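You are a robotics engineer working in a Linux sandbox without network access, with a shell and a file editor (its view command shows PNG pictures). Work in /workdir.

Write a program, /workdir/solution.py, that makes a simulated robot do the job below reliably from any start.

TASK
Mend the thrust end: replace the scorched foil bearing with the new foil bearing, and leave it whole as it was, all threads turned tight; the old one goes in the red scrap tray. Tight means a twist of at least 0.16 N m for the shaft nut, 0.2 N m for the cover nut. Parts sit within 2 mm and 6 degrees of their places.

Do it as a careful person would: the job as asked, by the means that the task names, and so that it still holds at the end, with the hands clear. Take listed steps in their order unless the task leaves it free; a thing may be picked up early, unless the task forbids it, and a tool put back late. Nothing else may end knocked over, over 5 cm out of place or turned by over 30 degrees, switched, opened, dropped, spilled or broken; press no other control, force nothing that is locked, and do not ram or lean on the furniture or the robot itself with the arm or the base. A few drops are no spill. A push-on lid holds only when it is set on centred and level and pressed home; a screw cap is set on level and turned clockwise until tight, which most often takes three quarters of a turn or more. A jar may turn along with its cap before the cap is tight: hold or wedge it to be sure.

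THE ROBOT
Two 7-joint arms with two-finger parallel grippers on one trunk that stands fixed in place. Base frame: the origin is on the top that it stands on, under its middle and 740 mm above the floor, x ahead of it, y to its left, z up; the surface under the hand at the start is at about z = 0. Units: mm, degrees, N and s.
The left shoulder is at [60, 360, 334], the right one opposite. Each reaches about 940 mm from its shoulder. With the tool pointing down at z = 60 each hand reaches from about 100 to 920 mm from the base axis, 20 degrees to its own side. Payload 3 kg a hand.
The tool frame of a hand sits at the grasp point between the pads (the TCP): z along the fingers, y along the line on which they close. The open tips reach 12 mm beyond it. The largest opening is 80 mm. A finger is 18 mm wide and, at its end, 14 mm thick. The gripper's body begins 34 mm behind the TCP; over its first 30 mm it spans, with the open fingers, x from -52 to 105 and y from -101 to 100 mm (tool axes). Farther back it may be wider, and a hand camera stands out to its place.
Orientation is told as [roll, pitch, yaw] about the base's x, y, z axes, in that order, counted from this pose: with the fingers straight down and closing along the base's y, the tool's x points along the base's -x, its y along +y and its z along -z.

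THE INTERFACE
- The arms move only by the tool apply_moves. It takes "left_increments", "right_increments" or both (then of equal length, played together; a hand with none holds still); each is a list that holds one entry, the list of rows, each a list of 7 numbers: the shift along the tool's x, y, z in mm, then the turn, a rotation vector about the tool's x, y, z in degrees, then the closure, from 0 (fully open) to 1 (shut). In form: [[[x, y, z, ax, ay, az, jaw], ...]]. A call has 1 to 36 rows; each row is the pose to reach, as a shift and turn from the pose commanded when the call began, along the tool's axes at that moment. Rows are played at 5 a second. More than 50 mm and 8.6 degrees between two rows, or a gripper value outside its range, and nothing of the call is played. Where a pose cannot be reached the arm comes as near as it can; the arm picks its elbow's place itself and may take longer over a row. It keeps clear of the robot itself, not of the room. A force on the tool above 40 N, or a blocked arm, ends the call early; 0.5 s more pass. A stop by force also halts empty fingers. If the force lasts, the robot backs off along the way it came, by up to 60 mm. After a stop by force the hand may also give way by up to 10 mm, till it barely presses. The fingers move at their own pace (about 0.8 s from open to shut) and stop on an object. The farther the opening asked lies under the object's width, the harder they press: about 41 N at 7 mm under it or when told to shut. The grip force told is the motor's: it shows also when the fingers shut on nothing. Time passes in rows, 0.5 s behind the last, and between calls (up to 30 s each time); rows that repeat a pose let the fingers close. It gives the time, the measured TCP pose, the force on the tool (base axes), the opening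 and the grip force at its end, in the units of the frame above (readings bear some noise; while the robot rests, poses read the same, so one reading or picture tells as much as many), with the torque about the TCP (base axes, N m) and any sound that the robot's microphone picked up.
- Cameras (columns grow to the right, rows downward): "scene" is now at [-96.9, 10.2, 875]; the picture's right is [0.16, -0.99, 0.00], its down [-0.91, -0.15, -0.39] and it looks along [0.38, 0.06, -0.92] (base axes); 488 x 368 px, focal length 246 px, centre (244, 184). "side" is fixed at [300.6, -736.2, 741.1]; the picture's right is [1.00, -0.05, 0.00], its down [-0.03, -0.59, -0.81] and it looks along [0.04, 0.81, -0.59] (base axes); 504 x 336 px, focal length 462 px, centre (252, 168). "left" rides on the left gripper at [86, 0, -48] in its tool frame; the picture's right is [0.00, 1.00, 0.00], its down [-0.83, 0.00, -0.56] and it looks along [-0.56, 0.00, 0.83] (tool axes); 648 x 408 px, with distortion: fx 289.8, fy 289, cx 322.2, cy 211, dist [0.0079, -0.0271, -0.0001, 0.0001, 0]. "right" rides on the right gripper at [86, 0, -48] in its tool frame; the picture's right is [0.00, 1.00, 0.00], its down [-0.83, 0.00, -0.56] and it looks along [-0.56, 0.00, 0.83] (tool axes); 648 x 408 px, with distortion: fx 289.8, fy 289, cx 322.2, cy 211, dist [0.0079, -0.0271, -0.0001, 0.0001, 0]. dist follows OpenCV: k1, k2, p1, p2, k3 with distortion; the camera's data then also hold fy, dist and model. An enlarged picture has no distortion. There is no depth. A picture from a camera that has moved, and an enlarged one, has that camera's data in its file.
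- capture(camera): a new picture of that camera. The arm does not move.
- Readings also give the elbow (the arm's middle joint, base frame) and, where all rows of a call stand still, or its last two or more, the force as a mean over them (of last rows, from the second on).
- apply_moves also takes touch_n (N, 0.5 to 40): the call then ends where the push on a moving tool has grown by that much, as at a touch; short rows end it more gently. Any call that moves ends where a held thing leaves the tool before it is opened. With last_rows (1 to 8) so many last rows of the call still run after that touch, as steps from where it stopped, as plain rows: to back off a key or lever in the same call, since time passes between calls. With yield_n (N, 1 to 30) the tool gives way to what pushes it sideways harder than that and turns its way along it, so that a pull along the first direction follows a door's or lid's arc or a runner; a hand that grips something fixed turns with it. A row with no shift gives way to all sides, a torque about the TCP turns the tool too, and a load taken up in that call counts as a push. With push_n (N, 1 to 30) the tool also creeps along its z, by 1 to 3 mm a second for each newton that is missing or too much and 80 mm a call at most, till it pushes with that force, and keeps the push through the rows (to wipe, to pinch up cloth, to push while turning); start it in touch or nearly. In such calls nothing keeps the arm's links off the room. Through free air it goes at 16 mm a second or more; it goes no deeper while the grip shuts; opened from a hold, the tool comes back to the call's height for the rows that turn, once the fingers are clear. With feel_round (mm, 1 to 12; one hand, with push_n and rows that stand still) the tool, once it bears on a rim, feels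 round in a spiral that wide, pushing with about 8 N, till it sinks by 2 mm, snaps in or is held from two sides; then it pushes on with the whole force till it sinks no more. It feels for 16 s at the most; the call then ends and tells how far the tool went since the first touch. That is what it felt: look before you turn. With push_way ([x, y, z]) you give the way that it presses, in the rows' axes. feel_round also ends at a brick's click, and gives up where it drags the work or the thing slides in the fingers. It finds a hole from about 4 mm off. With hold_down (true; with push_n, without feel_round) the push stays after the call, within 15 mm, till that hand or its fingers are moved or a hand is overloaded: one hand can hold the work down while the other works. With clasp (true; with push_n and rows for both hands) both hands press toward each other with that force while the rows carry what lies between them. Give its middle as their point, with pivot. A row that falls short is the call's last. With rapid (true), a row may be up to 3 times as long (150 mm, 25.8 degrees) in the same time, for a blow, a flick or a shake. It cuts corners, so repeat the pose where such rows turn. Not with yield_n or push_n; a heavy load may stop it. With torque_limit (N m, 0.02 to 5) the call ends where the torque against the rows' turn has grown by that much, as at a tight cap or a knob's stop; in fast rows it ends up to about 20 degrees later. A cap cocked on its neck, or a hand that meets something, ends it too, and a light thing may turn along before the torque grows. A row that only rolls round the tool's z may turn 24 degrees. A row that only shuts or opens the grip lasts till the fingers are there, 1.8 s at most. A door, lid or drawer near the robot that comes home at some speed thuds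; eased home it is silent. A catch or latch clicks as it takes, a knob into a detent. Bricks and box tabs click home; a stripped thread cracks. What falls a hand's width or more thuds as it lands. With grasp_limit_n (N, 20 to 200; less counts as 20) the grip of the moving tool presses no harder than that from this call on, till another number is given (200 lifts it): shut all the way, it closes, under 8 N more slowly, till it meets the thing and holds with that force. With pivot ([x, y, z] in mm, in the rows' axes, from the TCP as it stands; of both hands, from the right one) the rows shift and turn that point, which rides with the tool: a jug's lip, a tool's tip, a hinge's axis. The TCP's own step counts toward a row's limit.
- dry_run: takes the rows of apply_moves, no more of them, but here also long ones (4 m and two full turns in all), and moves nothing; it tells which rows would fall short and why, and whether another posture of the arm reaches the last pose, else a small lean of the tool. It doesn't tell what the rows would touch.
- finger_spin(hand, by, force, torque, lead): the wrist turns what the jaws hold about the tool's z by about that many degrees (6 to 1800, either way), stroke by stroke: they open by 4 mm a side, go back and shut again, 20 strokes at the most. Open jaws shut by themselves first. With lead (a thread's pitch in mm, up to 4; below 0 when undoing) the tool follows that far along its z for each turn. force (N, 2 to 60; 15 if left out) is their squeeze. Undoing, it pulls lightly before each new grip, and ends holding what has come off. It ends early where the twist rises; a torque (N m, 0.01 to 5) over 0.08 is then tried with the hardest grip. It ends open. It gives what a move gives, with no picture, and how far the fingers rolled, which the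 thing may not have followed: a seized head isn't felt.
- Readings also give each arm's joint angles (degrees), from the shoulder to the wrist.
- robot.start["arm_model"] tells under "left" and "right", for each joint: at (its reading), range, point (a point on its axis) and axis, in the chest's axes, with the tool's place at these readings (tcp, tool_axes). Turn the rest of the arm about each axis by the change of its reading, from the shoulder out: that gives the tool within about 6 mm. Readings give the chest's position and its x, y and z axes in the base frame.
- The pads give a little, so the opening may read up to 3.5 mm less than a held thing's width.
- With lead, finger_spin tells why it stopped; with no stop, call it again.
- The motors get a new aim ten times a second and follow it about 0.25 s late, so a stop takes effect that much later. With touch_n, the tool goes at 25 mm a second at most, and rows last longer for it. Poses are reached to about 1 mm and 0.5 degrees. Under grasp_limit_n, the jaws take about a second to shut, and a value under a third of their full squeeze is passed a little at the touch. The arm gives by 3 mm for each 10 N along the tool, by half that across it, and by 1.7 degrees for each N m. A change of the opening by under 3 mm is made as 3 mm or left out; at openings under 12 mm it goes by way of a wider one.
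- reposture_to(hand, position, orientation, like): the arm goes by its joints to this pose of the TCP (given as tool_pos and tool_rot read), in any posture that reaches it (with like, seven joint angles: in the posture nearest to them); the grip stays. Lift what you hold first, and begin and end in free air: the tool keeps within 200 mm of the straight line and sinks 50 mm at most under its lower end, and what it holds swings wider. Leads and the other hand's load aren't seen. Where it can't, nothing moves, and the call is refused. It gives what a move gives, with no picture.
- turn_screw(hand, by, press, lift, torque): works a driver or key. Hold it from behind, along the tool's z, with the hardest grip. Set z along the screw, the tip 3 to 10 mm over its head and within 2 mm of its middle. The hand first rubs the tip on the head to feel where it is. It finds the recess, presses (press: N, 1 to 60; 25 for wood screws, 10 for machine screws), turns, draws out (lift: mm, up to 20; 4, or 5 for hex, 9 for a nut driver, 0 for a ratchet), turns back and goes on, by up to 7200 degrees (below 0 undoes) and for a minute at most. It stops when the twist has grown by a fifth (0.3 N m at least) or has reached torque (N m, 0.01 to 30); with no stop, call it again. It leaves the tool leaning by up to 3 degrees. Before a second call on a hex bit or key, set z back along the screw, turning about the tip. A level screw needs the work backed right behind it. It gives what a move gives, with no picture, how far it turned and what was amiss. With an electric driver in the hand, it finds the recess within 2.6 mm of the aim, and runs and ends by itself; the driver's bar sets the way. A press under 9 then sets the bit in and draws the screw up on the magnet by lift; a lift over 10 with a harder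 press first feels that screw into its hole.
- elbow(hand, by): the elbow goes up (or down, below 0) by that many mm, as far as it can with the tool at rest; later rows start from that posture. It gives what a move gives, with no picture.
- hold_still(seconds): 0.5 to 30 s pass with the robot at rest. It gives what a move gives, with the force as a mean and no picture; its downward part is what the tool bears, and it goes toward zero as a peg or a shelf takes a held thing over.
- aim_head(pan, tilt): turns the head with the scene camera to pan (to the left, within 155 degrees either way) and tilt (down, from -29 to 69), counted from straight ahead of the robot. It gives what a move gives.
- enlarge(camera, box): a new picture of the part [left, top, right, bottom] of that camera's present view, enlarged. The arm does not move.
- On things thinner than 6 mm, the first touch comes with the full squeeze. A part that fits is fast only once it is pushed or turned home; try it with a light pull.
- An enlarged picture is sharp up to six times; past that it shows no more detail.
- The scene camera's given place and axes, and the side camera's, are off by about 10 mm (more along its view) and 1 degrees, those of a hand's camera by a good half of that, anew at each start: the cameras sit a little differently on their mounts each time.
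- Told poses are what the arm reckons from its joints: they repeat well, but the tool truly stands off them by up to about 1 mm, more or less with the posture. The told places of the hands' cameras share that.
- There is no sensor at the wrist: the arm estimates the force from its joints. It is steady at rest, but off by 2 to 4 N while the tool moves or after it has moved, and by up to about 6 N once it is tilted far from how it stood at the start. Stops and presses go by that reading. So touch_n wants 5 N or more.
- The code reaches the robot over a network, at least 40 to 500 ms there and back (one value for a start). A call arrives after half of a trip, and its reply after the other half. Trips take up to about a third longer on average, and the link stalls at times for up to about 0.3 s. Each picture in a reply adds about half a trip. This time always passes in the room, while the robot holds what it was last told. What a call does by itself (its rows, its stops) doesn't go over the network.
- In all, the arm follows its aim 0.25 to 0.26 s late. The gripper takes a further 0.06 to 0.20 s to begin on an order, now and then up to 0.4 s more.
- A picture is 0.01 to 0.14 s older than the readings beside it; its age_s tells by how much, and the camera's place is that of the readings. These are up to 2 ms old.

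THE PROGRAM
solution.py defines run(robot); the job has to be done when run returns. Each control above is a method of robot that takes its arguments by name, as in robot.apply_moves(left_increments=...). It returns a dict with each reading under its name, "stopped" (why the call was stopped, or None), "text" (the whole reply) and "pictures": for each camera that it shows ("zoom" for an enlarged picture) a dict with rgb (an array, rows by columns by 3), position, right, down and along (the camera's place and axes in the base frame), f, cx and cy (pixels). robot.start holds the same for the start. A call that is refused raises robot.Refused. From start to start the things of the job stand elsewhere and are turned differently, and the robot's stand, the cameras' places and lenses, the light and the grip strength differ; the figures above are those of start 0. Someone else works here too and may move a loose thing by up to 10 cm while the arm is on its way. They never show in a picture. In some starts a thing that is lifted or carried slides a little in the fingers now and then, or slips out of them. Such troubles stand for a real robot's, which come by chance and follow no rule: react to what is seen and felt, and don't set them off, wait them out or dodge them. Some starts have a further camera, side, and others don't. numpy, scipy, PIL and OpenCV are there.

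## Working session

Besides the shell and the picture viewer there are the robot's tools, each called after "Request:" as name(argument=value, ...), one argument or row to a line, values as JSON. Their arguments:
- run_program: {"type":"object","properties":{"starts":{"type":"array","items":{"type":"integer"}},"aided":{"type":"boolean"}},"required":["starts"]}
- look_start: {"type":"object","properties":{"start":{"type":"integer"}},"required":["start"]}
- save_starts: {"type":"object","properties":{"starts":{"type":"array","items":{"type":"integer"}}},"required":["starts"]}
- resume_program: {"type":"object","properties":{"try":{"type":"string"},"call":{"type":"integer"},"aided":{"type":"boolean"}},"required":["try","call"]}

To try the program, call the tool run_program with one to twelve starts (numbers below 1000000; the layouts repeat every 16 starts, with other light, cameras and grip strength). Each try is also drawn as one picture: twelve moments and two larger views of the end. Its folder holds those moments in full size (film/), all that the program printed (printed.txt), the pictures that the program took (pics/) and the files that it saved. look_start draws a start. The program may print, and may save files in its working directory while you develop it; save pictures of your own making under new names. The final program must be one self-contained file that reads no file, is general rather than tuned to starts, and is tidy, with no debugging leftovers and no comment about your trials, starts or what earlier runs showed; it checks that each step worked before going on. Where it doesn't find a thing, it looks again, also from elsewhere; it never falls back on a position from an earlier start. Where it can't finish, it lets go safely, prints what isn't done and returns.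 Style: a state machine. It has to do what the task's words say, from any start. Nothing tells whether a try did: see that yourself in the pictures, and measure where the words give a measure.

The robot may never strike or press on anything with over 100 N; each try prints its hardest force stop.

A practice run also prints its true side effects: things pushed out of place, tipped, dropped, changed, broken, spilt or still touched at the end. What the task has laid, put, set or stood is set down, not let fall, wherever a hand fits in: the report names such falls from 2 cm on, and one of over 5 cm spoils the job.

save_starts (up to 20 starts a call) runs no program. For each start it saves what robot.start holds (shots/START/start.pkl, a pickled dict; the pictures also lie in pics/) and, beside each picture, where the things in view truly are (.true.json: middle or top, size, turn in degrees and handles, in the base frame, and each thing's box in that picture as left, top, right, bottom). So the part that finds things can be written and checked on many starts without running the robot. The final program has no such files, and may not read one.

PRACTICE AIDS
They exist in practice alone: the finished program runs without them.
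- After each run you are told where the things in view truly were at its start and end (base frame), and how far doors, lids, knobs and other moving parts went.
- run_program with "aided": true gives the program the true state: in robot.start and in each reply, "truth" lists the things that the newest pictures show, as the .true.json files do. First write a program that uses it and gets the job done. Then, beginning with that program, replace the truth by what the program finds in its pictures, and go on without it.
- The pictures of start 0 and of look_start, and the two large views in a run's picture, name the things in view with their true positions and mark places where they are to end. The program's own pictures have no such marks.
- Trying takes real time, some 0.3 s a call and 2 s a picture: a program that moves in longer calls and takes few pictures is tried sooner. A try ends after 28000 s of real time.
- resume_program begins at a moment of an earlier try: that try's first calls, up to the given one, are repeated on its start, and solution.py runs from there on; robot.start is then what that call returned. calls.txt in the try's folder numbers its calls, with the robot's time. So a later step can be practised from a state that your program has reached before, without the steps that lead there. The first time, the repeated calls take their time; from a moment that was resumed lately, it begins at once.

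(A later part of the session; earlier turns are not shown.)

Request:
run_program(
  starts=[0,6,7,8,11,13,14,15],
  aided=true,
)

```text
start 0: the program ran to its end; ended at 50 s after 53 calls; force stops 0; side effects: none; picture: runs/015_start0/film.png
truly, at the start (base frame, mm): new foil bearing middle [301.0, -140.0, 15.0], turned 56.0 degrees; thrust cover middle [260.0, -30.0, 110.0], turned -90.0 degrees; cover nut middle [260.0, 23.0, 135.0], turned -90.0 degrees; cover nut middle [260.0, -83.0, 135.0], turned -90.0 degrees; thrust scrap top [205.0, 213.0, 4.0], turned -76.0 degrees; leaflet middle [552.0, 11.0, 133.0], turned -92.0 degrees
truly, at the end (base frame, mm): new foil bearing middle [301.0, -140.0, 15.0], turned 56.0 degrees; thrust cover middle [260.0, -30.0, 110.0], turned -90.0 degrees; cover nut middle [260.0, 23.0, 135.0], turned -90.0 degrees; cover nut middle [260.0, -83.0, 135.0], turned -90.0 degrees; thrust scrap top [205.0, 213.0, 4.0], turned -76.0 degrees; size forty-five shim middle [295.0, -490.0, 1.0], turned 81.0 degrees
right B [ 301. -140.] r=326  -63:ok -13:ok 37:ok 87:ok 137:ok 187:ok 237:ok
right S [205. 213.] r=591  -29:NO 21:ok 71:NO 121:ok 171:ok 221:ok 271:ok
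{'right hand would fall short: row 1 (row 1: the arm would meet the other arm; short by 5.0 mm and 1.0 degrees; another posture of the arm reaches the last pose)', "right hand would fall short: row 4 (row 4: the arm would meet the robot's body; short by 52.0 mm and 0.0 degrees; no clear posture reaches the last pose from here; it does with the tool turned by [-4.0, 14.0, 0.0] degrees about the base axes)"}
left B [ 301. -140.] r=555  -259:ok -209:ok -159:ok -109:ok -59:ok -9:ok 41:ok
left S [205. 213.] r=206  -240:NO -190:NO -140:NO -90:NO -40:NO 10:NO 60:NO
{'left hand would fall short: row 2, 3 (row 2: joint 2, 4 at its end (1 is at the shoulder); short by 40.0 mm and 12.0 degrees; another posture of the arm reaches the last pose)', 'left hand would fall short: row 3, 4 (row 3: joint 4, 7 at its end (1 is at the shoulder); short by 49.0 mm and 25.0 degrees; another posture of the arm reaches the last pose)'}

start 6: the program ran to its end; ended at 59 s after 53 calls; force stops 0; side effects: none; picture: runs/015_start6/film.png
truly, at the start (base frame, mm): new foil bearing middle [120.0, 21.0, 15.0], turned 111.0 degrees; thrust cover middle [260.0, -30.0, 110.0], turned -90.0 degrees; cover nut middle [260.0, 23.0, 135.0], turned -90.0 degrees; cover nut middle [260.0, -83.0, 135.0], turned -90.0 degrees; thrust scrap top [250.0, 290.0, 4.0], turned -90.0 degrees; leaflet middle [484.0, -113.0, 133.0], turned -102.0 degrees; red scrap tray middle [250.0, 290.0, 18.0], turned -90.0 degrees
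truly, at the end (base frame, mm): new foil bearing middle [120.0, 21.0, 15.0], turned 111.0 degrees; thrust cover middle [260.0, -30.0, 110.0], turned -90.0 degrees; cover nut middle [260.0, 23.0, 135.0], turned -90.0 degrees; cover nut middle [260.0, -83.0, 135.0], turned -90.0 degrees; thrust scrap top [250.0, 290.0, 4.0], turned -90.0 degrees; size forty-five shim middle [295.0, -490.0, 1.0], turned 81.0 degrees
right B [120.  21.] r=386  -24:ok 26:NO 76:ok 126:ok 176:ok 226:ok 276:NO
right S [250. 290.] r=677  -31:NO 19:ok 69:NO 119:ok 169:ok 219:ok 269:NO
{"right hand would fall short: row 3 (row 3: the arm would meet the robot's body; short by 16.0 mm and 0.0 degrees; no clear posture reaches the last pose from here; it does with the tool turned by [-14.0, 5.0, 0.0] degrees about the base axes)", "right hand would fall short: row 4 (row 4: the arm would meet the robot's body; short by 33.0 mm and 0.0 degrees; no clear posture reaches the last pose from here; it does with the tool turned by [-2.0, 15.0, 0.0] degrees about the base axes)"}
left B [120.  21.] r=344  -275:NO -225:ok -175:ok -125:ok -75:NO -25:ok 25:NO
left S [250. 290.] r=202  -215:NO -165:NO -115:NO -65:NO -15:NO 35:NO 85:NO
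{"left hand would fall short: row 2 (row 2: the arm would meet the robot's body; short by 32.0 mm and 0.0 degrees; no clear posture reaches the last pose from here; it does with the tool turned by [-4.0, 14.0, 0.0] degrees about the base axes)", "left hand would fall short: row 4 (row 4: the arm would meet the robot's body; short by 34.0 mm and 0.0 degrees; no clear posture reaches the last pose from here; it does with the tool turned by [-10.0, 11.0, 0.0] degrees about the base axes)"}

start 7: the program ran to its end; ended at 53 s after 53 calls; force stops 0; side effects: none; picture: runs/015_start7/film.png
truly, at the start (base frame, mm): new foil bearing middle [123.0, 151.0, 15.0], turned 60.0 degrees; thrust cover middle [260.0, -30.0, 110.0], turned -90.0 degrees; cover nut middle [260.0, 23.0, 135.0], turned -90.0 degrees; cover nut middle [260.0, -83.0, 135.0], turned -90.0 degrees; thrust scrap top [250.0, 290.0, 4.0], turned -90.0 degrees; leaflet middle [494.0, -35.0, 133.0], turned -102.0 degrees
truly, at the end (base frame, mm): new foil bearing middle [123.0, 151.0, 15.0], turned 60.0 degrees; thrust cover middle [260.0, -30.0, 110.0], turned -90.0 degrees; cover nut middle [260.0, 23.0, 135.0], turned -90.0 degrees; cover nut middle [260.0, -83.0, 135.0], turned -90.0 degrees; thrust scrap top [250.0, 290.0, 4.0], turned -90.0 degrees; size forty-five shim middle [295.0, -490.0, 1.0], turned 81.0 degrees
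right B [123. 151.] r=515  -22:ok 28:NO 78:ok 128:ok 178:NO 228:NO 278:ok
right S [250. 290.] r=677  -31:NO 19:ok 69:NO 119:ok 169:ok 219:ok 269:NO
{'right hand would fall short: row 2, 3 (row 2: the arm would meet the other arm; short by 22.0 mm and 7.0 degrees; another posture of the arm reaches the last pose)', 'right hand would fall short: row 2 (row 2: the arm would meet the other arm; short by 24.0 mm and 8.0 degrees; another posture of the arm reaches the last pose)'}
left B [123. 151.] r=218  -268:NO -218:NO -168:NO -118:NO -68:NO -18:NO 32:NO
left S [250. 290.] r=202  -215:NO -165:NO -115:NO -65:NO -15:NO 35:NO 85:NO
{'left hand would fall short: row 3, 4 (row 3: joint 4, 7 at its end (1 is at the shoulder); short by 43.0 mm and 29.0 degrees; another posture of the arm reaches the last pose)', 'left hand would fall short: row 2, 3 (row 2: joint 2, 4 at its end (1 is at the shoulder); short by 26.0 mm and 12.0 degrees; another posture of the arm reaches the last pose)'}

start 8: the program ran to its end; ended at 53 s after 53 calls; force stops 0; side effects: none; picture: runs/015_start8/film.png
truly, at the start (base frame, mm): new foil bearing middle [255.0, -188.0, 15.0], turned 33.0 degrees; thrust cover middle [260.0, -30.0, 110.0], turned -90.0 degrees; cover nut middle [260.0, 23.0, 135.0], turned -90.0 degrees; cover nut middle [260.0, -83.0, 135.0], turned -90.0 degrees; thrust scrap top [250.0, 290.0, 4.0], turned -90.0 degrees; leaflet middle [561.0, -31.0, 133.0], turned -86.0 degrees
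truly, at the end (base frame, mm): new foil bearing middle [255.0, -188.0, 15.0], turned 33.0 degrees; thrust cover middle [260.0, -30.0, 110.0], turned -90.0 degrees; cover nut middle [260.0, 23.0, 135.0], turned -90.0 degrees; cover nut middle [260.0, -83.0, 135.0], turned -90.0 degrees; thrust scrap top [250.0, 290.0, 4.0], turned -90.0 degrees; size forty-five shim middle [295.0, -490.0, 1.0], turned 81.0 degrees
right B [ 255. -188.] r=260  -64:ok -14:ok 36:ok 86:ok 136:ok 186:ok 236:NO
right S [250. 290.] r=677  -31:NO 19:ok 69:NO 119:ok 169:ok 219:ok 269:ok
{'right hand would fall short: row 4 (row 4: the arm would meet the other arm; short by 152.0 mm and 0.0 degrees; no clear posture reaches the last pose from here; it does with the tool turned by [-4.0, 15.0, 0.0] degrees about the base axes)', "right hand would fall short: row 4 (row 4: the arm would meet the robot's body; short by 163.0 mm and 0.0 degrees; another posture of the arm reaches the last pose)"}
left B [ 255. -188.] r=582  -265:ok -215:ok -165:ok -115:ok -65:ok -15:ok 35:ok
left S [250. 290.] r=202  -215:NO -165:NO -115:NO -65:NO -15:NO 35:NO 85:NO
{'left hand would fall short: row 2, 3 (row 2: joint 2, 4 at its end (1 is at the shoulder); short by 74.0 mm and 24.0 degrees; another posture of the arm reaches the last pose)', 'left hand would fall short: row 1, 2 (row 1: joint 2, 4 at its end (1 is at the shoulder); short by 74.0 mm and 13.0 degrees; another posture of the arm reaches the last pose)'}

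start 11: the program ran to its end; ended at 55 s after 53 calls; force stops 0; side effects: none; picture: runs/015_start11/film.png
truly, at the start (base frame, mm): new foil bearing middle [154.0, 126.0, 15.0], turned 170.0 degrees; thrust cover middle [310.0, 120.0, 110.0], turned -90.0 degrees; cover nut middle [310.0, 173.0, 135.0], turned -90.0 degrees; cover nut middle [310.0, 67.0, 135.0], turned -90.0 degrees; thrust scrap top [300.0, 440.0, 4.0], turned -90.0 degrees; leaflet middle [585.0, 173.0, 133.0], turned -100.0 degrees; red scrap tray middle [300.0, 440.0, 18.0], turned -90.0 degrees
truly, at the end (base frame, mm): new foil bearing middle [154.0, 126.0, 15.0], turned 170.0 degrees; thrust cover middle [310.0, 120.0, 110.0], turned -90.0 degrees; cover nut middle [310.0, 173.0, 135.0], turned -90.0 degrees; cover nut middle [310.0, 67.0, 135.0], turned -90.0 degrees; thrust scrap top [300.0, 440.0, 4.0], turned -90.0 degrees; red scrap tray middle [300.0, 440.0, 18.0], turned -90.0 degrees
right B [154. 126.] r=495  -26:ok 24:ok 74:ok 124:ok 174:ok 224:ok 274:ok
right S [300. 440.] r=835  -32:NO 18:NO 68:NO 118:NO 168:NO 218:NO 268:NO
{'right hand would fall short: row 3, 4 (row 3: the arm would meet the other arm; short by 45.0 mm and 19.0 degrees; no clear posture reaches the last pose from here)', 'right hand would fall short: row 2, 3 (row 2: the arm is stretched; short by 35.0 mm and 9.0 degrees; no clear posture reaches the last pose from here)'}
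left B [154. 126.] r=252  -263:NO -213:NO -163:NO -113:NO -63:NO -13:NO 37:NO
left S [300. 440.] r=253  -177:NO -127:NO -77:NO -27:NO 23:NO 73:NO 123:NO
{'left hand would fall short: row 4 (row 4: joint 2, 4 at its end (1 is at the shoulder); short by 138.0 mm and 0.0 degrees; another posture of the arm reaches the last pose)', "left hand would fall short: row 3, 4 (row 3: the arm would meet the robot's body; short by 8.0 mm and 9.0 degrees; another posture of the arm reaches the last pose)"}

start 13: the program ran to its end; ended at 64 s after 53 calls; force stops 0; side effects: none; picture: runs/015_start13/film.png
truly, at the start (base frame, mm): new foil bearing middle [298.0, 170.0, 15.0], turned -23.0 degrees; thrust cover middle [260.0, -30.0, 110.0], turned -90.0 degrees; cover nut middle [260.0, 23.0, 135.0], turned -90.0 degrees; cover nut middle [260.0, -83.0, 135.0], turned -90.0 degrees; thrust scrap top [133.0, 194.0, 4.0], turned 42.0 degrees; leaflet middle [568.0, -164.0, 133.0], turned -80.0 degrees
truly, at the end (base frame, mm): new foil bearing middle [298.0, 170.0, 15.0], turned -23.0 degrees; thrust cover middle [260.0, -30.0, 110.0], turned -90.0 degrees; cover nut middle [260.0, 23.0, 135.0], turned -90.0 degrees; cover nut middle [260.0, -83.0, 135.0], turned -90.0 degrees; thrust scrap top [133.0, 194.0, 4.0], turned 42.0 degrees; size forty-five shim middle [295.0, -490.0, 1.0], turned 81.0 degrees
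right B [298. 170.] r=581  -39:ok 11:ok 61:ok 111:ok 161:ok 211:ok 261:ok
right S [133. 194.] r=559  -23:NO 27:NO 77:NO 127:NO 177:NO 227:NO 277:NO
{'right hand would fall short: row 2, 3 (row 2: the arm would meet the other arm; short by 61.0 mm and 18.0 degrees; no clear posture reaches the last pose from here; it does with the tool turned by [27.0, 14.0, 0.0] degrees about the base axes)', 'right hand would fall short: row 3, 4 (row 3: the arm would meet the other arm; short by 13.0 mm and 6.0 degrees; another posture of the arm reaches the last pose)'}
left B [298. 170.] r=305  -234:ok -184:ok -134:ok -84:ok -34:ok 16:ok 66:ok
left S [133. 194.] r=181  -261:NO -211:NO -161:NO -111:NO -61:NO -11:NO 39:NO
{'left hand would fall short: row 2, 3 (row 2: joint 2, 4 at its end (1 is at the shoulder); short by 60.0 mm and 23.0 degrees; another posture of the arm reaches the last pose)', 'left hand would fall short: row 3, 4 (row 3: joint 4, 7 at its end (1 is at the shoulder); short by 63.0 mm and 37.0 degrees; another posture of the arm reaches the last pose)'}

start 14: the program ran to its end; ended at 49 s after 53 calls; force stops 0; side effects: none; picture: runs/015_start14/film.png
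truly, at the start (base frame, mm): new foil bearing middle [282.0, -89.0, 15.0], turned -100.0 degrees; thrust cover middle [310.0, 20.0, 110.0], turned -90.0 degrees; cover nut middle [310.0, 73.0, 135.0], turned -90.0 degrees; cover nut middle [310.0, -33.0, 135.0], turned -90.0 degrees; thrust scrap top [254.0, 215.0, 4.0], turned -97.0 degrees; leaflet middle [569.0, -44.0, 133.0], turned -80.0 degrees
truly, at the end (base frame, mm): new foil bearing middle [282.0, -89.0, 15.0], turned -100.0 degrees; thrust cover middle [310.0, 20.0, 110.0], turned -90.0 degrees; cover nut middle [310.0, 73.0, 135.0], turned -90.0 degrees; cover nut middle [310.0, -33.0, 135.0], turned -90.0 degrees; thrust scrap top [254.0, 215.0, 4.0], turned -97.0 degrees
right B [282. -89.] r=350  -54:ok -4:ok 46:ok 96:ok 146:ok 196:ok 246:ok
right S [254. 215.] r=607  -34:ok 16:ok 66:ok 116:ok 166:ok 216:ok 266:ok
set()
left B [282. -89.] r=501  -259:ok -209:ok -159:ok -109:ok -59:ok -9:ok 41:ok
left S [254. 215.] r=242  -232:NO -182:NO -132:NO -82:NO -32:NO 18:NO 68:NO
{'left hand would fall short: row 3 (row 3: joint 2, 4 at its end (1 is at the shoulder); short by 166.0 mm and 0.0 degrees; another posture of the arm reaches the last pose)', "left hand would fall short: row 3, 4 (row 3: the arm would meet the robot's body; short by 17.0 mm and 10.0 degrees; another posture of the arm reaches the last pose)"}

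start 15: the program ran to its end; ended at 62 s after 53 calls; force stops 0; side effects: none; picture: runs/015_start15/film.png
truly, at the start (base frame, mm): new foil bearing middle [105.0, 204.0, 15.0], turned 105.0 degrees; thrust cover middle [310.0, 20.0, 110.0], turned -90.0 degrees; cover nut middle [310.0, 73.0, 135.0], turned -90.0 degrees; cover nut middle [310.0, -33.0, 135.0], turned -90.0 degrees; thrust scrap top [300.0, 340.0, 4.0], turned -90.0 degrees; leaflet middle [604.0, -29.0, 133.0], turned -96.0 degrees; red scrap tray middle [300.0, 340.0, 18.0], turned -90.0 degrees
truly, at the end (base frame, mm): new foil bearing middle [105.0, 204.0, 15.0], turned 105.0 degrees; thrust cover middle [310.0, 20.0, 110.0], turned -90.0 degrees; cover nut middle [310.0, 73.0, 135.0], turned -90.0 degrees; cover nut middle [310.0, -33.0, 135.0], turned -90.0 degrees; thrust scrap top [300.0, 340.0, 4.0], turned -90.0 degrees
right B [105. 204.] r=566  -20:NO 30:NO 80:NO 130:NO 180:NO 230:NO 280:NO
right S [300. 340.] r=740  -34:ok 16:ok 66:ok 116:ok 166:ok 216:ok 266:ok
{'right hand would fall short: row 2, 3 (row 2: the arm would meet the other arm; short by 82.0 mm and 21.0 degrees; no clear posture reaches the last pose from here)', 'right hand would fall short: row 3, 4 (row 3: the arm would meet the other arm; short by 95.0 mm and 41.0 degrees; no clear posture reaches the last pose from here; it does with the tool turned by [10.0, 28.0, 0.0] degrees about the base axes)'}
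left B [105. 204.] r=162  -269:NO -219:NO -169:NO -119:NO -69:NO -19:NO 31:NO
left S [300. 340.] r=241  -200:NO -150:NO -100:NO -50:NO 0:NO 50:NO 100:NO
{'left hand would fall short: row 3, 4 (row 3: joint 2, 4 at its end (1 is at the shoulder); short by 85.0 mm and 36.0 degrees; another posture of the arm reaches the last pose)', 'left hand would fall short: row 3, 4 (row 3: joint 2, 4 at its end (1 is at the shoulder); short by 86.0 mm and 52.0 degrees; another posture of the arm reaches the last pose)'}
```

```bash
cd /workdir; ls runs/015_start0
```

```text
calls.txt
film
film.png
log.pkl
pics
printed.txt
solution.py
```

```bash
cd /workdir; ls; cat dev/xlib.py; ls runs; nproc; free -g
```

```text
dev
pics
runs
shots
solution.py
start0
import numpy as np, cv2, pickle, re, time
from scipy.spatial.transform import Rotation as Rot
np.set_printoptions(precision=2,suppress=True,linewidth=150)
R0=np.diag([-1.,1.,-1.])
def rot(rpy): return Rot.from_euler('xyz',rpy,degrees=True).as_matrix()@R0
def yawR(y): return rot([0,0,y])
def short(r,h):
    return f"t={r['time_s']} p={r[h+'_tool_pos']} r={r[h+'_tool_rot']} F={r[h+'_contact_force']} Tz={r[h+'_ft_torque'][2]} w={r[h+'_gripper_width']} g={r[h+'_grip_force']}".replace(', ',' ')
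def extra(r):
    return [l[:150] for l in r['text'].split('\n') if not re.match(r'(time_s|left_|right_|chest|head pan|left joints|right joints|stops so far)',l)] or ''
class Arm:
    def __init__(s,robot,h,jaw=None):
        s.robot,s.h=robot,h; s.sg=1 if h=='right' else -1
        s.sync(robot.start); s.v=True
        s.jaw=1-robot.start[h+'_gripper_width']/80 if jaw is None else jaw
        s.jaw=min(1,max(0,s.jaw))
    def read(s,r):
        s.r=r; s.mp=np.array(r[s.h+'_tool_pos']); s.mR=rot(r[s.h+'_tool_rot']); s.q=r[s.h+'_joint angles']
    def sync(s,r):
        s.read(r); s.p=s.mp.copy(); s.R=s.mR.copy()
        y=r[s.h+'_tool_rot'][2]; g=s.az(s.p)-s.sg*s.q[6]; s.yaw=y+360*round((g-y)/360)
    def az(s,p): return np.degrees(np.arctan2(p[1]+360*s.sg,p[0]-60))
    def mid(s,p): return s.az(p)+45*s.sg
    def go(s,p=None,yaw=None,w=None,step=40,astep=8,hold=0,tag='',v=None,**kw):
        p=s.p if p is None else np.array(p,float); yaw=s.yaw if yaw is None else yaw
        if w is not None: s.jaw=1-w/80
        n=int(max(1,np.ceil(np.linalg.norm(p-s.p)/step),np.ceil(abs(yaw-s.yaw)/astep)))
        rows=[]
        for k in range(1,n+1):
            R=yawR(s.yaw+(yaw-s.yaw)*k/n)
            rows.append([*map(float,s.R.T@(p-s.p)*k/n),*map(float,Rot.from_matrix(s.R.T@R).as_rotvec(degrees=True)),float(s.jaw)])
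        rows+= [rows[-1]]*hold
        r=s.robot.apply_moves(**{s.h+'_increments':[rows]},**kw)
        if r['stopped'] or 'push_n' in kw or 'yield_n' in kw: s.sync(r)
        else: s.read(r); s.p,s.R,s.yaw=p,yawR(yaw),yaw
        if (s.v if v is None else v) or extra(r): print(tag,'go',p,short(r,s.h),extra(r))
        if 'out of reach' in r['text']: raise RuntimeError(r['text'])
        return r
    def mv(s,*a,**k): return s.go(*a,v=False,**k)
    def turn(a,deg,dz=0,step=24,w=None,tag='',hold=0,v=True,**kw):
        """roll about the tool z by deg (positive = clockwise seen from above)"""
        if w is not None: a.jaw=1-w/80
        n=int(np.ceil(abs(deg)/step))
        rows=[[0,0,dz*k/n,0,0,deg*k/n,a.jaw] for k in range(1,n+1)]; rows+=[rows[-1]]*hold
        r=a.robot.apply_moves(**{a.h+'_increments':[rows]},**kw)
        if r['stopped'] or 'push_n' in kw: a.sync(r)
        else: a.read(r); a.p=a.p+a.R[:,2]*dz; a.R=a.R@Rot.from_rotvec([0,0,deg],degrees=True).as_matrix(); a.yaw-=deg
        if v or extra(r): print(tag,'turn',deg,short(r,a.h),'q7',a.q[6],extra(r))
        if 'out of reach' in r['text']: raise RuntimeError(r['text'])
        return r
    def call(s,name,**kw):
        r=getattr(s.robot,name)(**kw); s.sync(r) if s.h+'_tool_pos' in r else None
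        print(name,kw,short(r,s.h) if s.h+'_tool_pos' in r else '',extra(r)); return r
    def zoom(s,P,half=50,cam=None):
        c=s.mp+s.mR@np.array([86,0,-48.]); v=s.mR.T@(np.array(P)-c)
        z=v@[-.5632,0,.8264]; u=322.2+289.8*v[1]/z; w=211+289*(v@[-.8264,0,-.5632])/z
        hw=half; hh=half*408/648
        u=np.clip(u,hw,648-hw); w=np.clip(w,hh,408-hh)
        return s.robot.enlarge(camera=s.h,box=[int(u-hw),int(w-hh),int(u+hw),int(w+hh)])
def truth(r,name):
    return [t for t in r['truth'] if name in t['name']]
def tr(r,*names):
    for t in r.get('truth',[]):
        if (any(n in t['name'] for n in names) if names else not any(n in t['name'] for n in('leaflet','scrap','seal','shim'))): print('     T',t['name'],t.get('centre'),t['size'],t['yaw'],t.get('tilt'),t.get('foot_top_z'))
002_start1
003_start0
004_start0
005_start0
006_start0
007_start0
008_start0
009_start0
010_start0
011_start0
012_start0
013_start0
014_start0
014_start1
014_start2
015_start0
015_start11
015_start13
015_start14
015_start15
015_start6
015_start7
015_start8
2
               total        used        free      shared  buff/cache   available
Mem:               3           0           3           0           0           3
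Swap:              0           0           0
```

```bash
cd /workdir; cat dev/e10.py; cat dev/mont.py; cat shots/0/pics/000_scene.true.json | head -c 5000
```

```text
def dry(a,pts):
    rows=[]; p,y=a.p,a.yaw
    for q,yy in pts:
        n=int(max(1,np.ceil(abs(yy-y)/60)))
        for k in range(1,n+1):
            R=yawR(y+(yy-y)*k/n); P=p+(np.array(q,float)-p)*k/n
            rows.append([*map(float,a.R.T@(P-a.p)),*map(float,Rot.from_matrix(a.R.T@R).as_rotvec(degrees=True)),0.2])
        p,y=np.array(q,float),yy
    return a.robot.dry_run(**{a.h+'_increments':[rows]})['text']
def run(robot):
    a=Arm(robot,'right'); l=Arm(robot,'left')
    T=robot.start['truth']; log=[]
    C=np.array(truth(robot.start,'thrust cover')[0]['centre']); C[2]=0
    B=np.array(truth(robot.start,'new foil')[0]['centre']); B[2]=0
    S=np.array(truth(robot.start,'thrust scrap')[0]['top']); S[2]=0
    def keep(tag,h,r):
        for k,v in r['pictures'].items(): log.append(dict(tag=tag,hand=h.h,pic=v,p=h.mp.copy(),R=h.mR.copy(),w=h.r[h.h+'_gripper_width'],truth=r['truth']))
    l.mv([330,620,420],0); a.mv([330,-620,420],0)
    keep('scene',a,robot.capture(camera='scene'))
    for h in (a,l):
        sg=h.sg
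        h.mv([420,-350*sg,400],0); keep('survey',h,robot.capture(camera=h.h))
        h.mv(C+[60,0,380],0); keep('survey',h,robot.capture(camera=h.h))
        if h is a:
            for k,(yaw,z) in enumerate(((-60,190),(30,240),(120,190),(210,240))):
                h.mv(C+[0,0,z],yaw,hold=1); keep('cal',h,h.zoom(C+[0,0,120],150))
        h.mv(C+[0,0,240],h.mid(C))
        msgs=set()
        for name,P,z in (('B',B,30),('S',S,35)):
            out=''
            for d in range(-150,151,50):
                y=h.mid(P)+d
                t=dry(h,[(P+[0,0,200],y),(P+[0,0,z],y)])
                out+=f" {y:.0f}:{'ok' if 'every row' in t else 'NO'}"
                if 'every row' not in t and len(msgs)<2: msgs.add(t[:260])
            print(h.h,name,P[:2],'r=%.0f'%np.hypot(P[0]-60,P[1]+360*sg),out)
        print(msgs)
        h.mv([420,-350*sg,400],0); h.mv([330,-620*sg,420],0)
    pickle.dump(log,open('log.pkl','wb'))
import sys,cv2,glob,numpy as np,os
# usage: mont.py out cols width files...
out,cols,W=sys.argv[1],int(sys.argv[2]),int(sys.argv[3])
ims=[]
H=int(W*411/648)
for f in sys.argv[4:]:
    i=cv2.imread(f); k=min(W/i.shape[1],H/i.shape[0]); i=cv2.resize(i,None,fx=k,fy=k,interpolation=cv2.INTER_AREA)
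    o=np.zeros((H+2,W+2,3),np.uint8); o[:i.shape[0],:i.shape[1]]=i[:H+2,:W+2]
    cv2.putText(o,os.path.basename(f)[:-4],(3,14),0,0.5,(0,255,255),1); ims.append(o)
while len(ims)%cols: ims.append(np.zeros_like(ims[0]))
cv2.imwrite('/workdir/pics/'+out,np.vstack([np.hstack(ims[r:r+cols]) for r in range(0,len(ims),cols)]))
{"time_s": 0.0, "things": [{"name": "new foil bearing", "centre": [301.0, -140.0, 15.0], "size": [50.0, 50.0, 30.0], "yaw": 56.0, "tilt": 0, "foot_top_z": [0.0, 30.0], "box": [298, 174, 312, 187]}, {"name": "thrust cover", "centre": [260.0, -30.0, 110.0], "size": [132.0, 70.0, 80.0], "yaw": -90.0, "tilt": 0, "foot_top_z": [70.0, 150.0], "box": [259, 165, 297, 190]}, {"name": "cover nut", "centre": [260.0, 23.0, 135.0], "size": [26.0, 26.0, 15.0], "yaw": -90.0, "tilt": 0, "foot_top_z": [128.0, 143.0], "box": [259, 167, 267, 175]}, {"name": "cover nut", "centre": [260.0, -83.0, 135.0], "size": [26.0, 26.0, 15.0], "yaw": -90.0, "tilt": 0, "foot_top_z": [128.0, 143.0], "box": [290, 171, 299, 179]}, {"name": "thrust scrap", "top": [205.0, 213.0, 4.0], "size": [124.0, 114.0], "yaw": -76.0}, {"name": "leaflet", "centre": [552.0, 11.0, 133.0], "size": [420.0, 193.0, 265.0], "yaw": -92.0, "tilt": 0, "foot_top_z": [0.0, 265.0], "box": [220, 57, 345, 152]}]}
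```

View /workdir/start0/pics/000_scene.png

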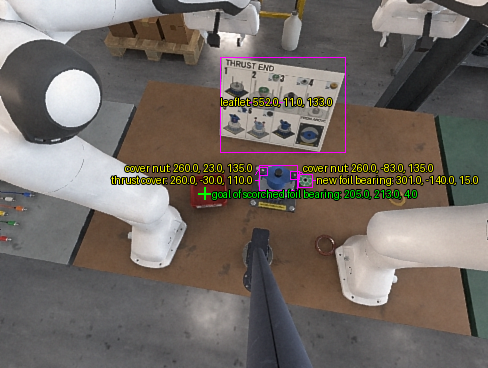

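```bash
cd /workdir; python3 - <<'E'
import json
for s in range(16):
    T=json.load(open(f'shots/{s}/pics/000_scene.true.json'))['things']
    import glob
    D={}
    for f in glob.glob(f'shots/{s}/pics/*.true.json'):
        for t in json.load(open(f))['things']: D[t['name']]=t
    g=lambda n:(D[n].get('centre') or D[n].get('top'))[:2]+[D[n]['yaw']] if n in D else None
    print(s,'F',g('thrust cover'),'B',g('new foil bearing'),'S',g('thrust scrap'),'L',g('leaflet'),[ (n,g(n)) for n in D if n not in('thrust cover','new foil bearing','thrust scrap','leaflet','cover nut')])
E
ls runs/015_start0 runs/015_start0/pics
```

```text
0 F [260.0, -30.0, -90.0] B [301.0, -140.0, 56.0] S [205.0, 213.0, -76.0] L [552.0, 11.0, -92.0] []
1 F [310.0, 20.0, -90.0] B [155.0, 93.0, -50.0] S [300.0, 340.0, -90.0] L [616.0, 35.0, -94.0] [('red scrap tray', [300.0, 340.0, -90.0])]
2 F [260.0, -30.0, -90.0] B [117.0, 48.0, -20.0] S [250.0, 290.0, -90.0] L [549.0, -28.0, -94.0] []
3 F [260.0, -30.0, -90.0] B [248.0, 129.0, 146.0] S [250.0, 290.0, -90.0] L [527.0, 80.0, -105.0] []
4 F [310.0, 20.0, -90.0] B [150.0, 51.0, -27.0] S [325.0, 202.0, 55.0] L [541.0, 5.0, -86.0] [('red scrap tray', [325.0, 202.0, 55.0])]
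5 F [310.0, 20.0, -90.0] B [233.0, 168.0, -86.0] S [300.0, 340.0, -90.0] L [520.0, -72.0, -96.0] [('red scrap tray', [300.0, 340.0, -90.0])]
6 F [260.0, -30.0, -90.0] B [120.0, 21.0, 111.0] S [250.0, 290.0, -90.0] L [484.0, -113.0, -102.0] [('red scrap tray', [250.0, 290.0, -90.0])]
7 F [260.0, -30.0, -90.0] B [123.0, 151.0, 60.0] S [250.0, 290.0, -90.0] L [494.0, -35.0, -102.0] []
8 F [260.0, -30.0, -90.0] B [255.0, -188.0, 33.0] S [250.0, 290.0, -90.0] L [561.0, -31.0, -86.0] []
9 F [310.0, -30.0, -90.0] B [223.0, 107.0, -119.0] S [346.0, 134.0, 102.0] L [614.0, -18.0, -95.0] [('red scrap tray', [346.0, 134.0, 102.0])]
10 F [310.0, 20.0, -90.0] B [178.0, 190.0, -164.0] S [300.0, 340.0, -90.0] L [535.0, 120.0, -94.0] [('red scrap tray', [300.0, 340.0, -90.0])]
11 F [310.0, 120.0, -90.0] B [154.0, 126.0, 170.0] S [300.0, 440.0, -90.0] L [585.0, 173.0, -100.0] [('red scrap tray', [300.0, 440.0, -90.0])]
12 F [260.0, -30.0, -90.0] B [308.0, 138.0, 103.0] S [171.0, 156.0, 53.0] L [527.0, -144.0, -99.0] []
13 F [260.0, -30.0, -90.0] B [298.0, 170.0, -23.0] S [133.0, 194.0, 42.0] L [568.0, -164.0, -80.0] []
14 F [310.0, 20.0, -90.0] B [282.0, -89.0, -100.0] S [254.0, 215.0, -97.0] L [569.0, -44.0, -80.0] []
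15 F [310.0, 20.0, -90.0] B [105.0, 204.0, 105.0] S [300.0, 340.0, -90.0] L [604.0, -29.0, -96.0] [('red scrap tray', [300.0, 340.0, -90.0])]
runs/015_start0:
calls.txt
film
film.png
log.pkl
pics
printed.txt
solution.py

runs/015_start0/pics:
000_left.json
000_left.png
000_right.json
000_right.png
000_scene.json
000_scene.png
000_side.json
000_side.png
004_scene.json
004_scene.png
006_right.json
006_right.png
009_right.json
009_right.png
011_zoom.json
011_zoom.png
014_zoom.json
014_zoom.png
016_zoom.json
016_zoom.png
019_zoom.json
019_zoom.png
039_left.json
039_left.png
042_left.json
042_left.png
```

```bash
cd /workdir; P=runs/015_start0/pics; Q=runs/015_start15/pics; python3 dev/mont.py a.png 3 520 $P/004_scene.png $P/006_right.png $P/009_right.png $P/011_zoom.png $P/014_zoom.png $P/016_zoom.png $P/019_zoom.png $P/039_left.png $P/042_left.png; ls $Q
```

```text
000_left.json
000_left.png
000_right.json
000_right.png
000_scene.json
000_scene.png
000_side.json
000_side.png
004_scene.json
004_scene.png
006_right.json
006_right.png
009_right.json
009_right.png
011_zoom.json
011_zoom.png
014_zoom.json
014_zoom.png
016_zoom.json
016_zoom.png
019_zoom.json
019_zoom.png
040_left.json
040_left.png
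043_left.json
043_left.png
```

View /workdir/pics/a.png

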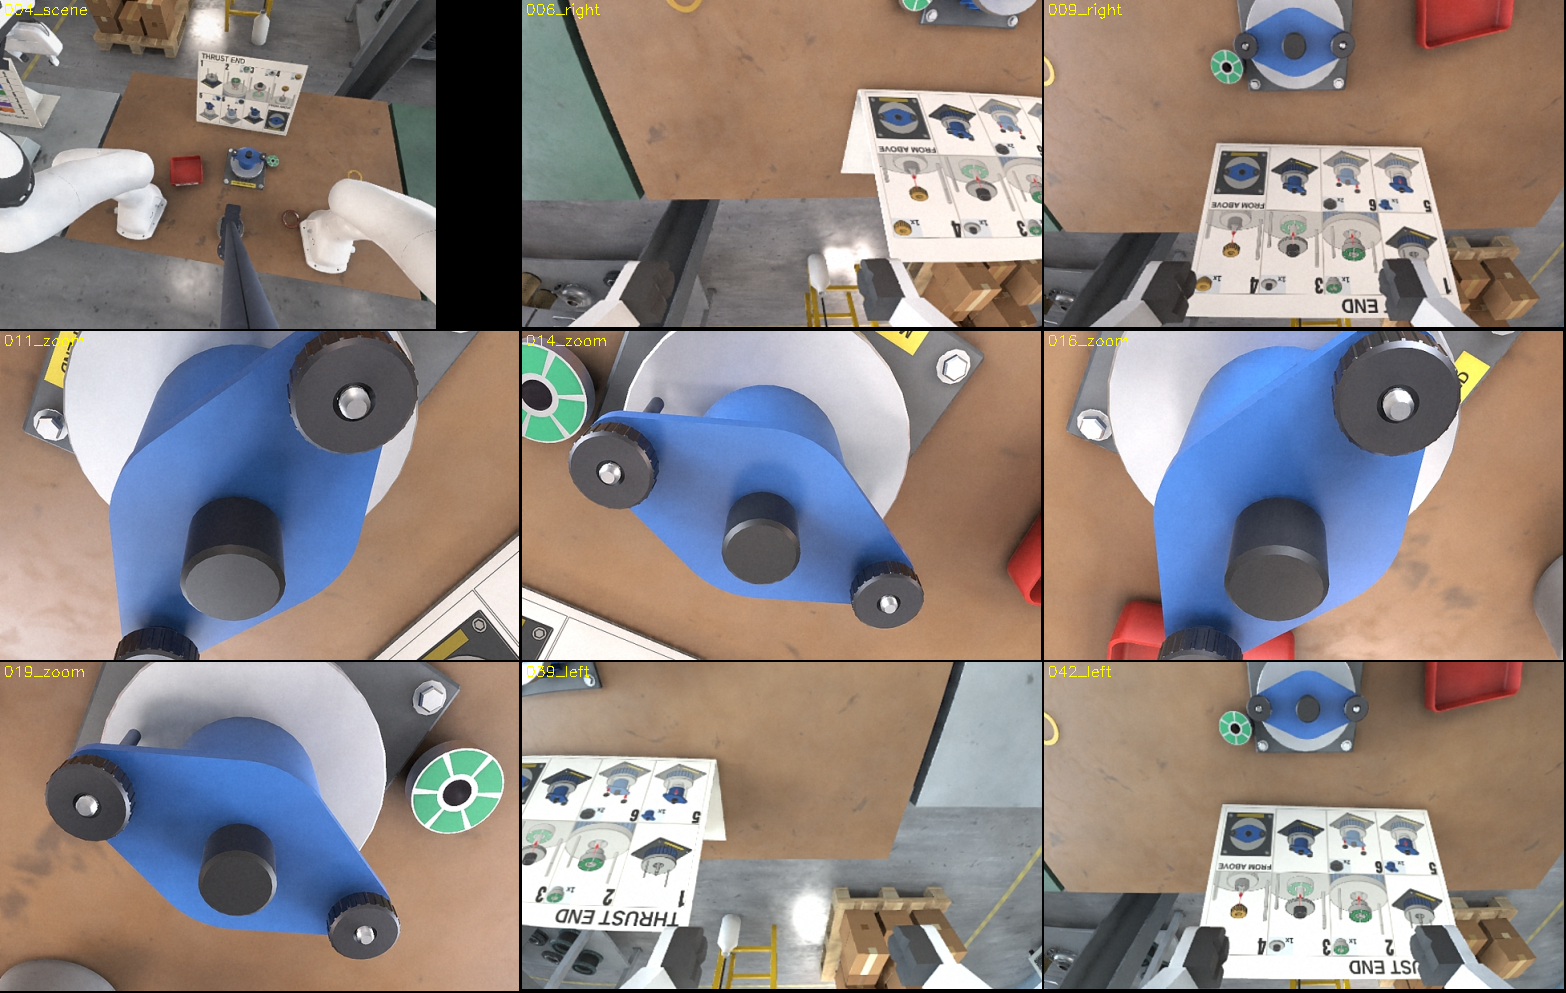

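```bash
cd /workdir; for r in 004 005 007 009 011 012; do echo $r; ls runs/${r}_start0/pics | grep png | tr '\n' ' '; echo; done
```

```text
004
000_left.png 000_right.png 000_scene.png 000_side.png 005_right.png 007_right.png 008_zoom.png 010_right.png 011_zoom.png 014_right.png 015_zoom.png 019_right.png 020_zoom.png 023_right.png 024_zoom.png 
005
025_zoom.png 028_right.png 030_right.png 031_zoom.png 032_zoom.png 
007
035_zoom.png 043_right.png 099_right.png 107_right.png 108_zoom.png 110_right.png 117_right.png 119_right.png 120_zoom.png 121_zoom.png 
009
122_zoom.png 127_zoom.png 176_right.png 177_zoom.png 178_zoom.png 188_right.png 189_zoom.png 193_right.png 194_zoom.png 195_zoom.png 201_right.png 206_right.png 207_zoom.png 209_right.png 210_zoom.png 215_right.png 216_zoom.png 217_zoom.png 218_zoom.png 220_right.png 226_right.png 228_right.png 229_zoom.png 
011
212_zoom.png 248_right.png 249_zoom.png 250_zoom.png 251_zoom.png 253_right.png 258_right.png 260_right.png 261_zoom.png 264_right.png 265_zoom.png 267_right.png 270_right.png 271_zoom.png 275_right.png 276_zoom.png 282_right.png 
012
283_right.png 286_right.png 301_right.png 341_right.png 
```

```bash
cd /workdir; P=runs/009_start0/pics; Q=runs/011_start0/pics; python3 dev/mont.py a.png 4 480 $P/176_right.png $P/177_zoom.png $P/188_right.png $P/189_zoom.png $P/193_right.png $P/194_zoom.png $P/195_zoom.png $P/201_right.png $P/206_right.png $P/207_zoom.png $P/209_right.png $P/210_zoom.png $P/215_right.png $P/216_zoom.png $P/217_zoom.png $P/218_zoom.png;  python3 dev/mont.py b.png 4 480 $Q/212_zoom.png $Q/248_right.png $Q/249_zoom.png $Q/250_zoom.png $Q/253_right.png $Q/258_right.png $Q/260_right.png $Q/261_zoom.png $Q/264_right.png $Q/265_zoom.png $Q/267_right.png $Q/270_right.png $Q/271_zoom.png $Q/275_right.png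 $Q/276_zoom.png $Q/282_right.png
```

```text
(no output)
```

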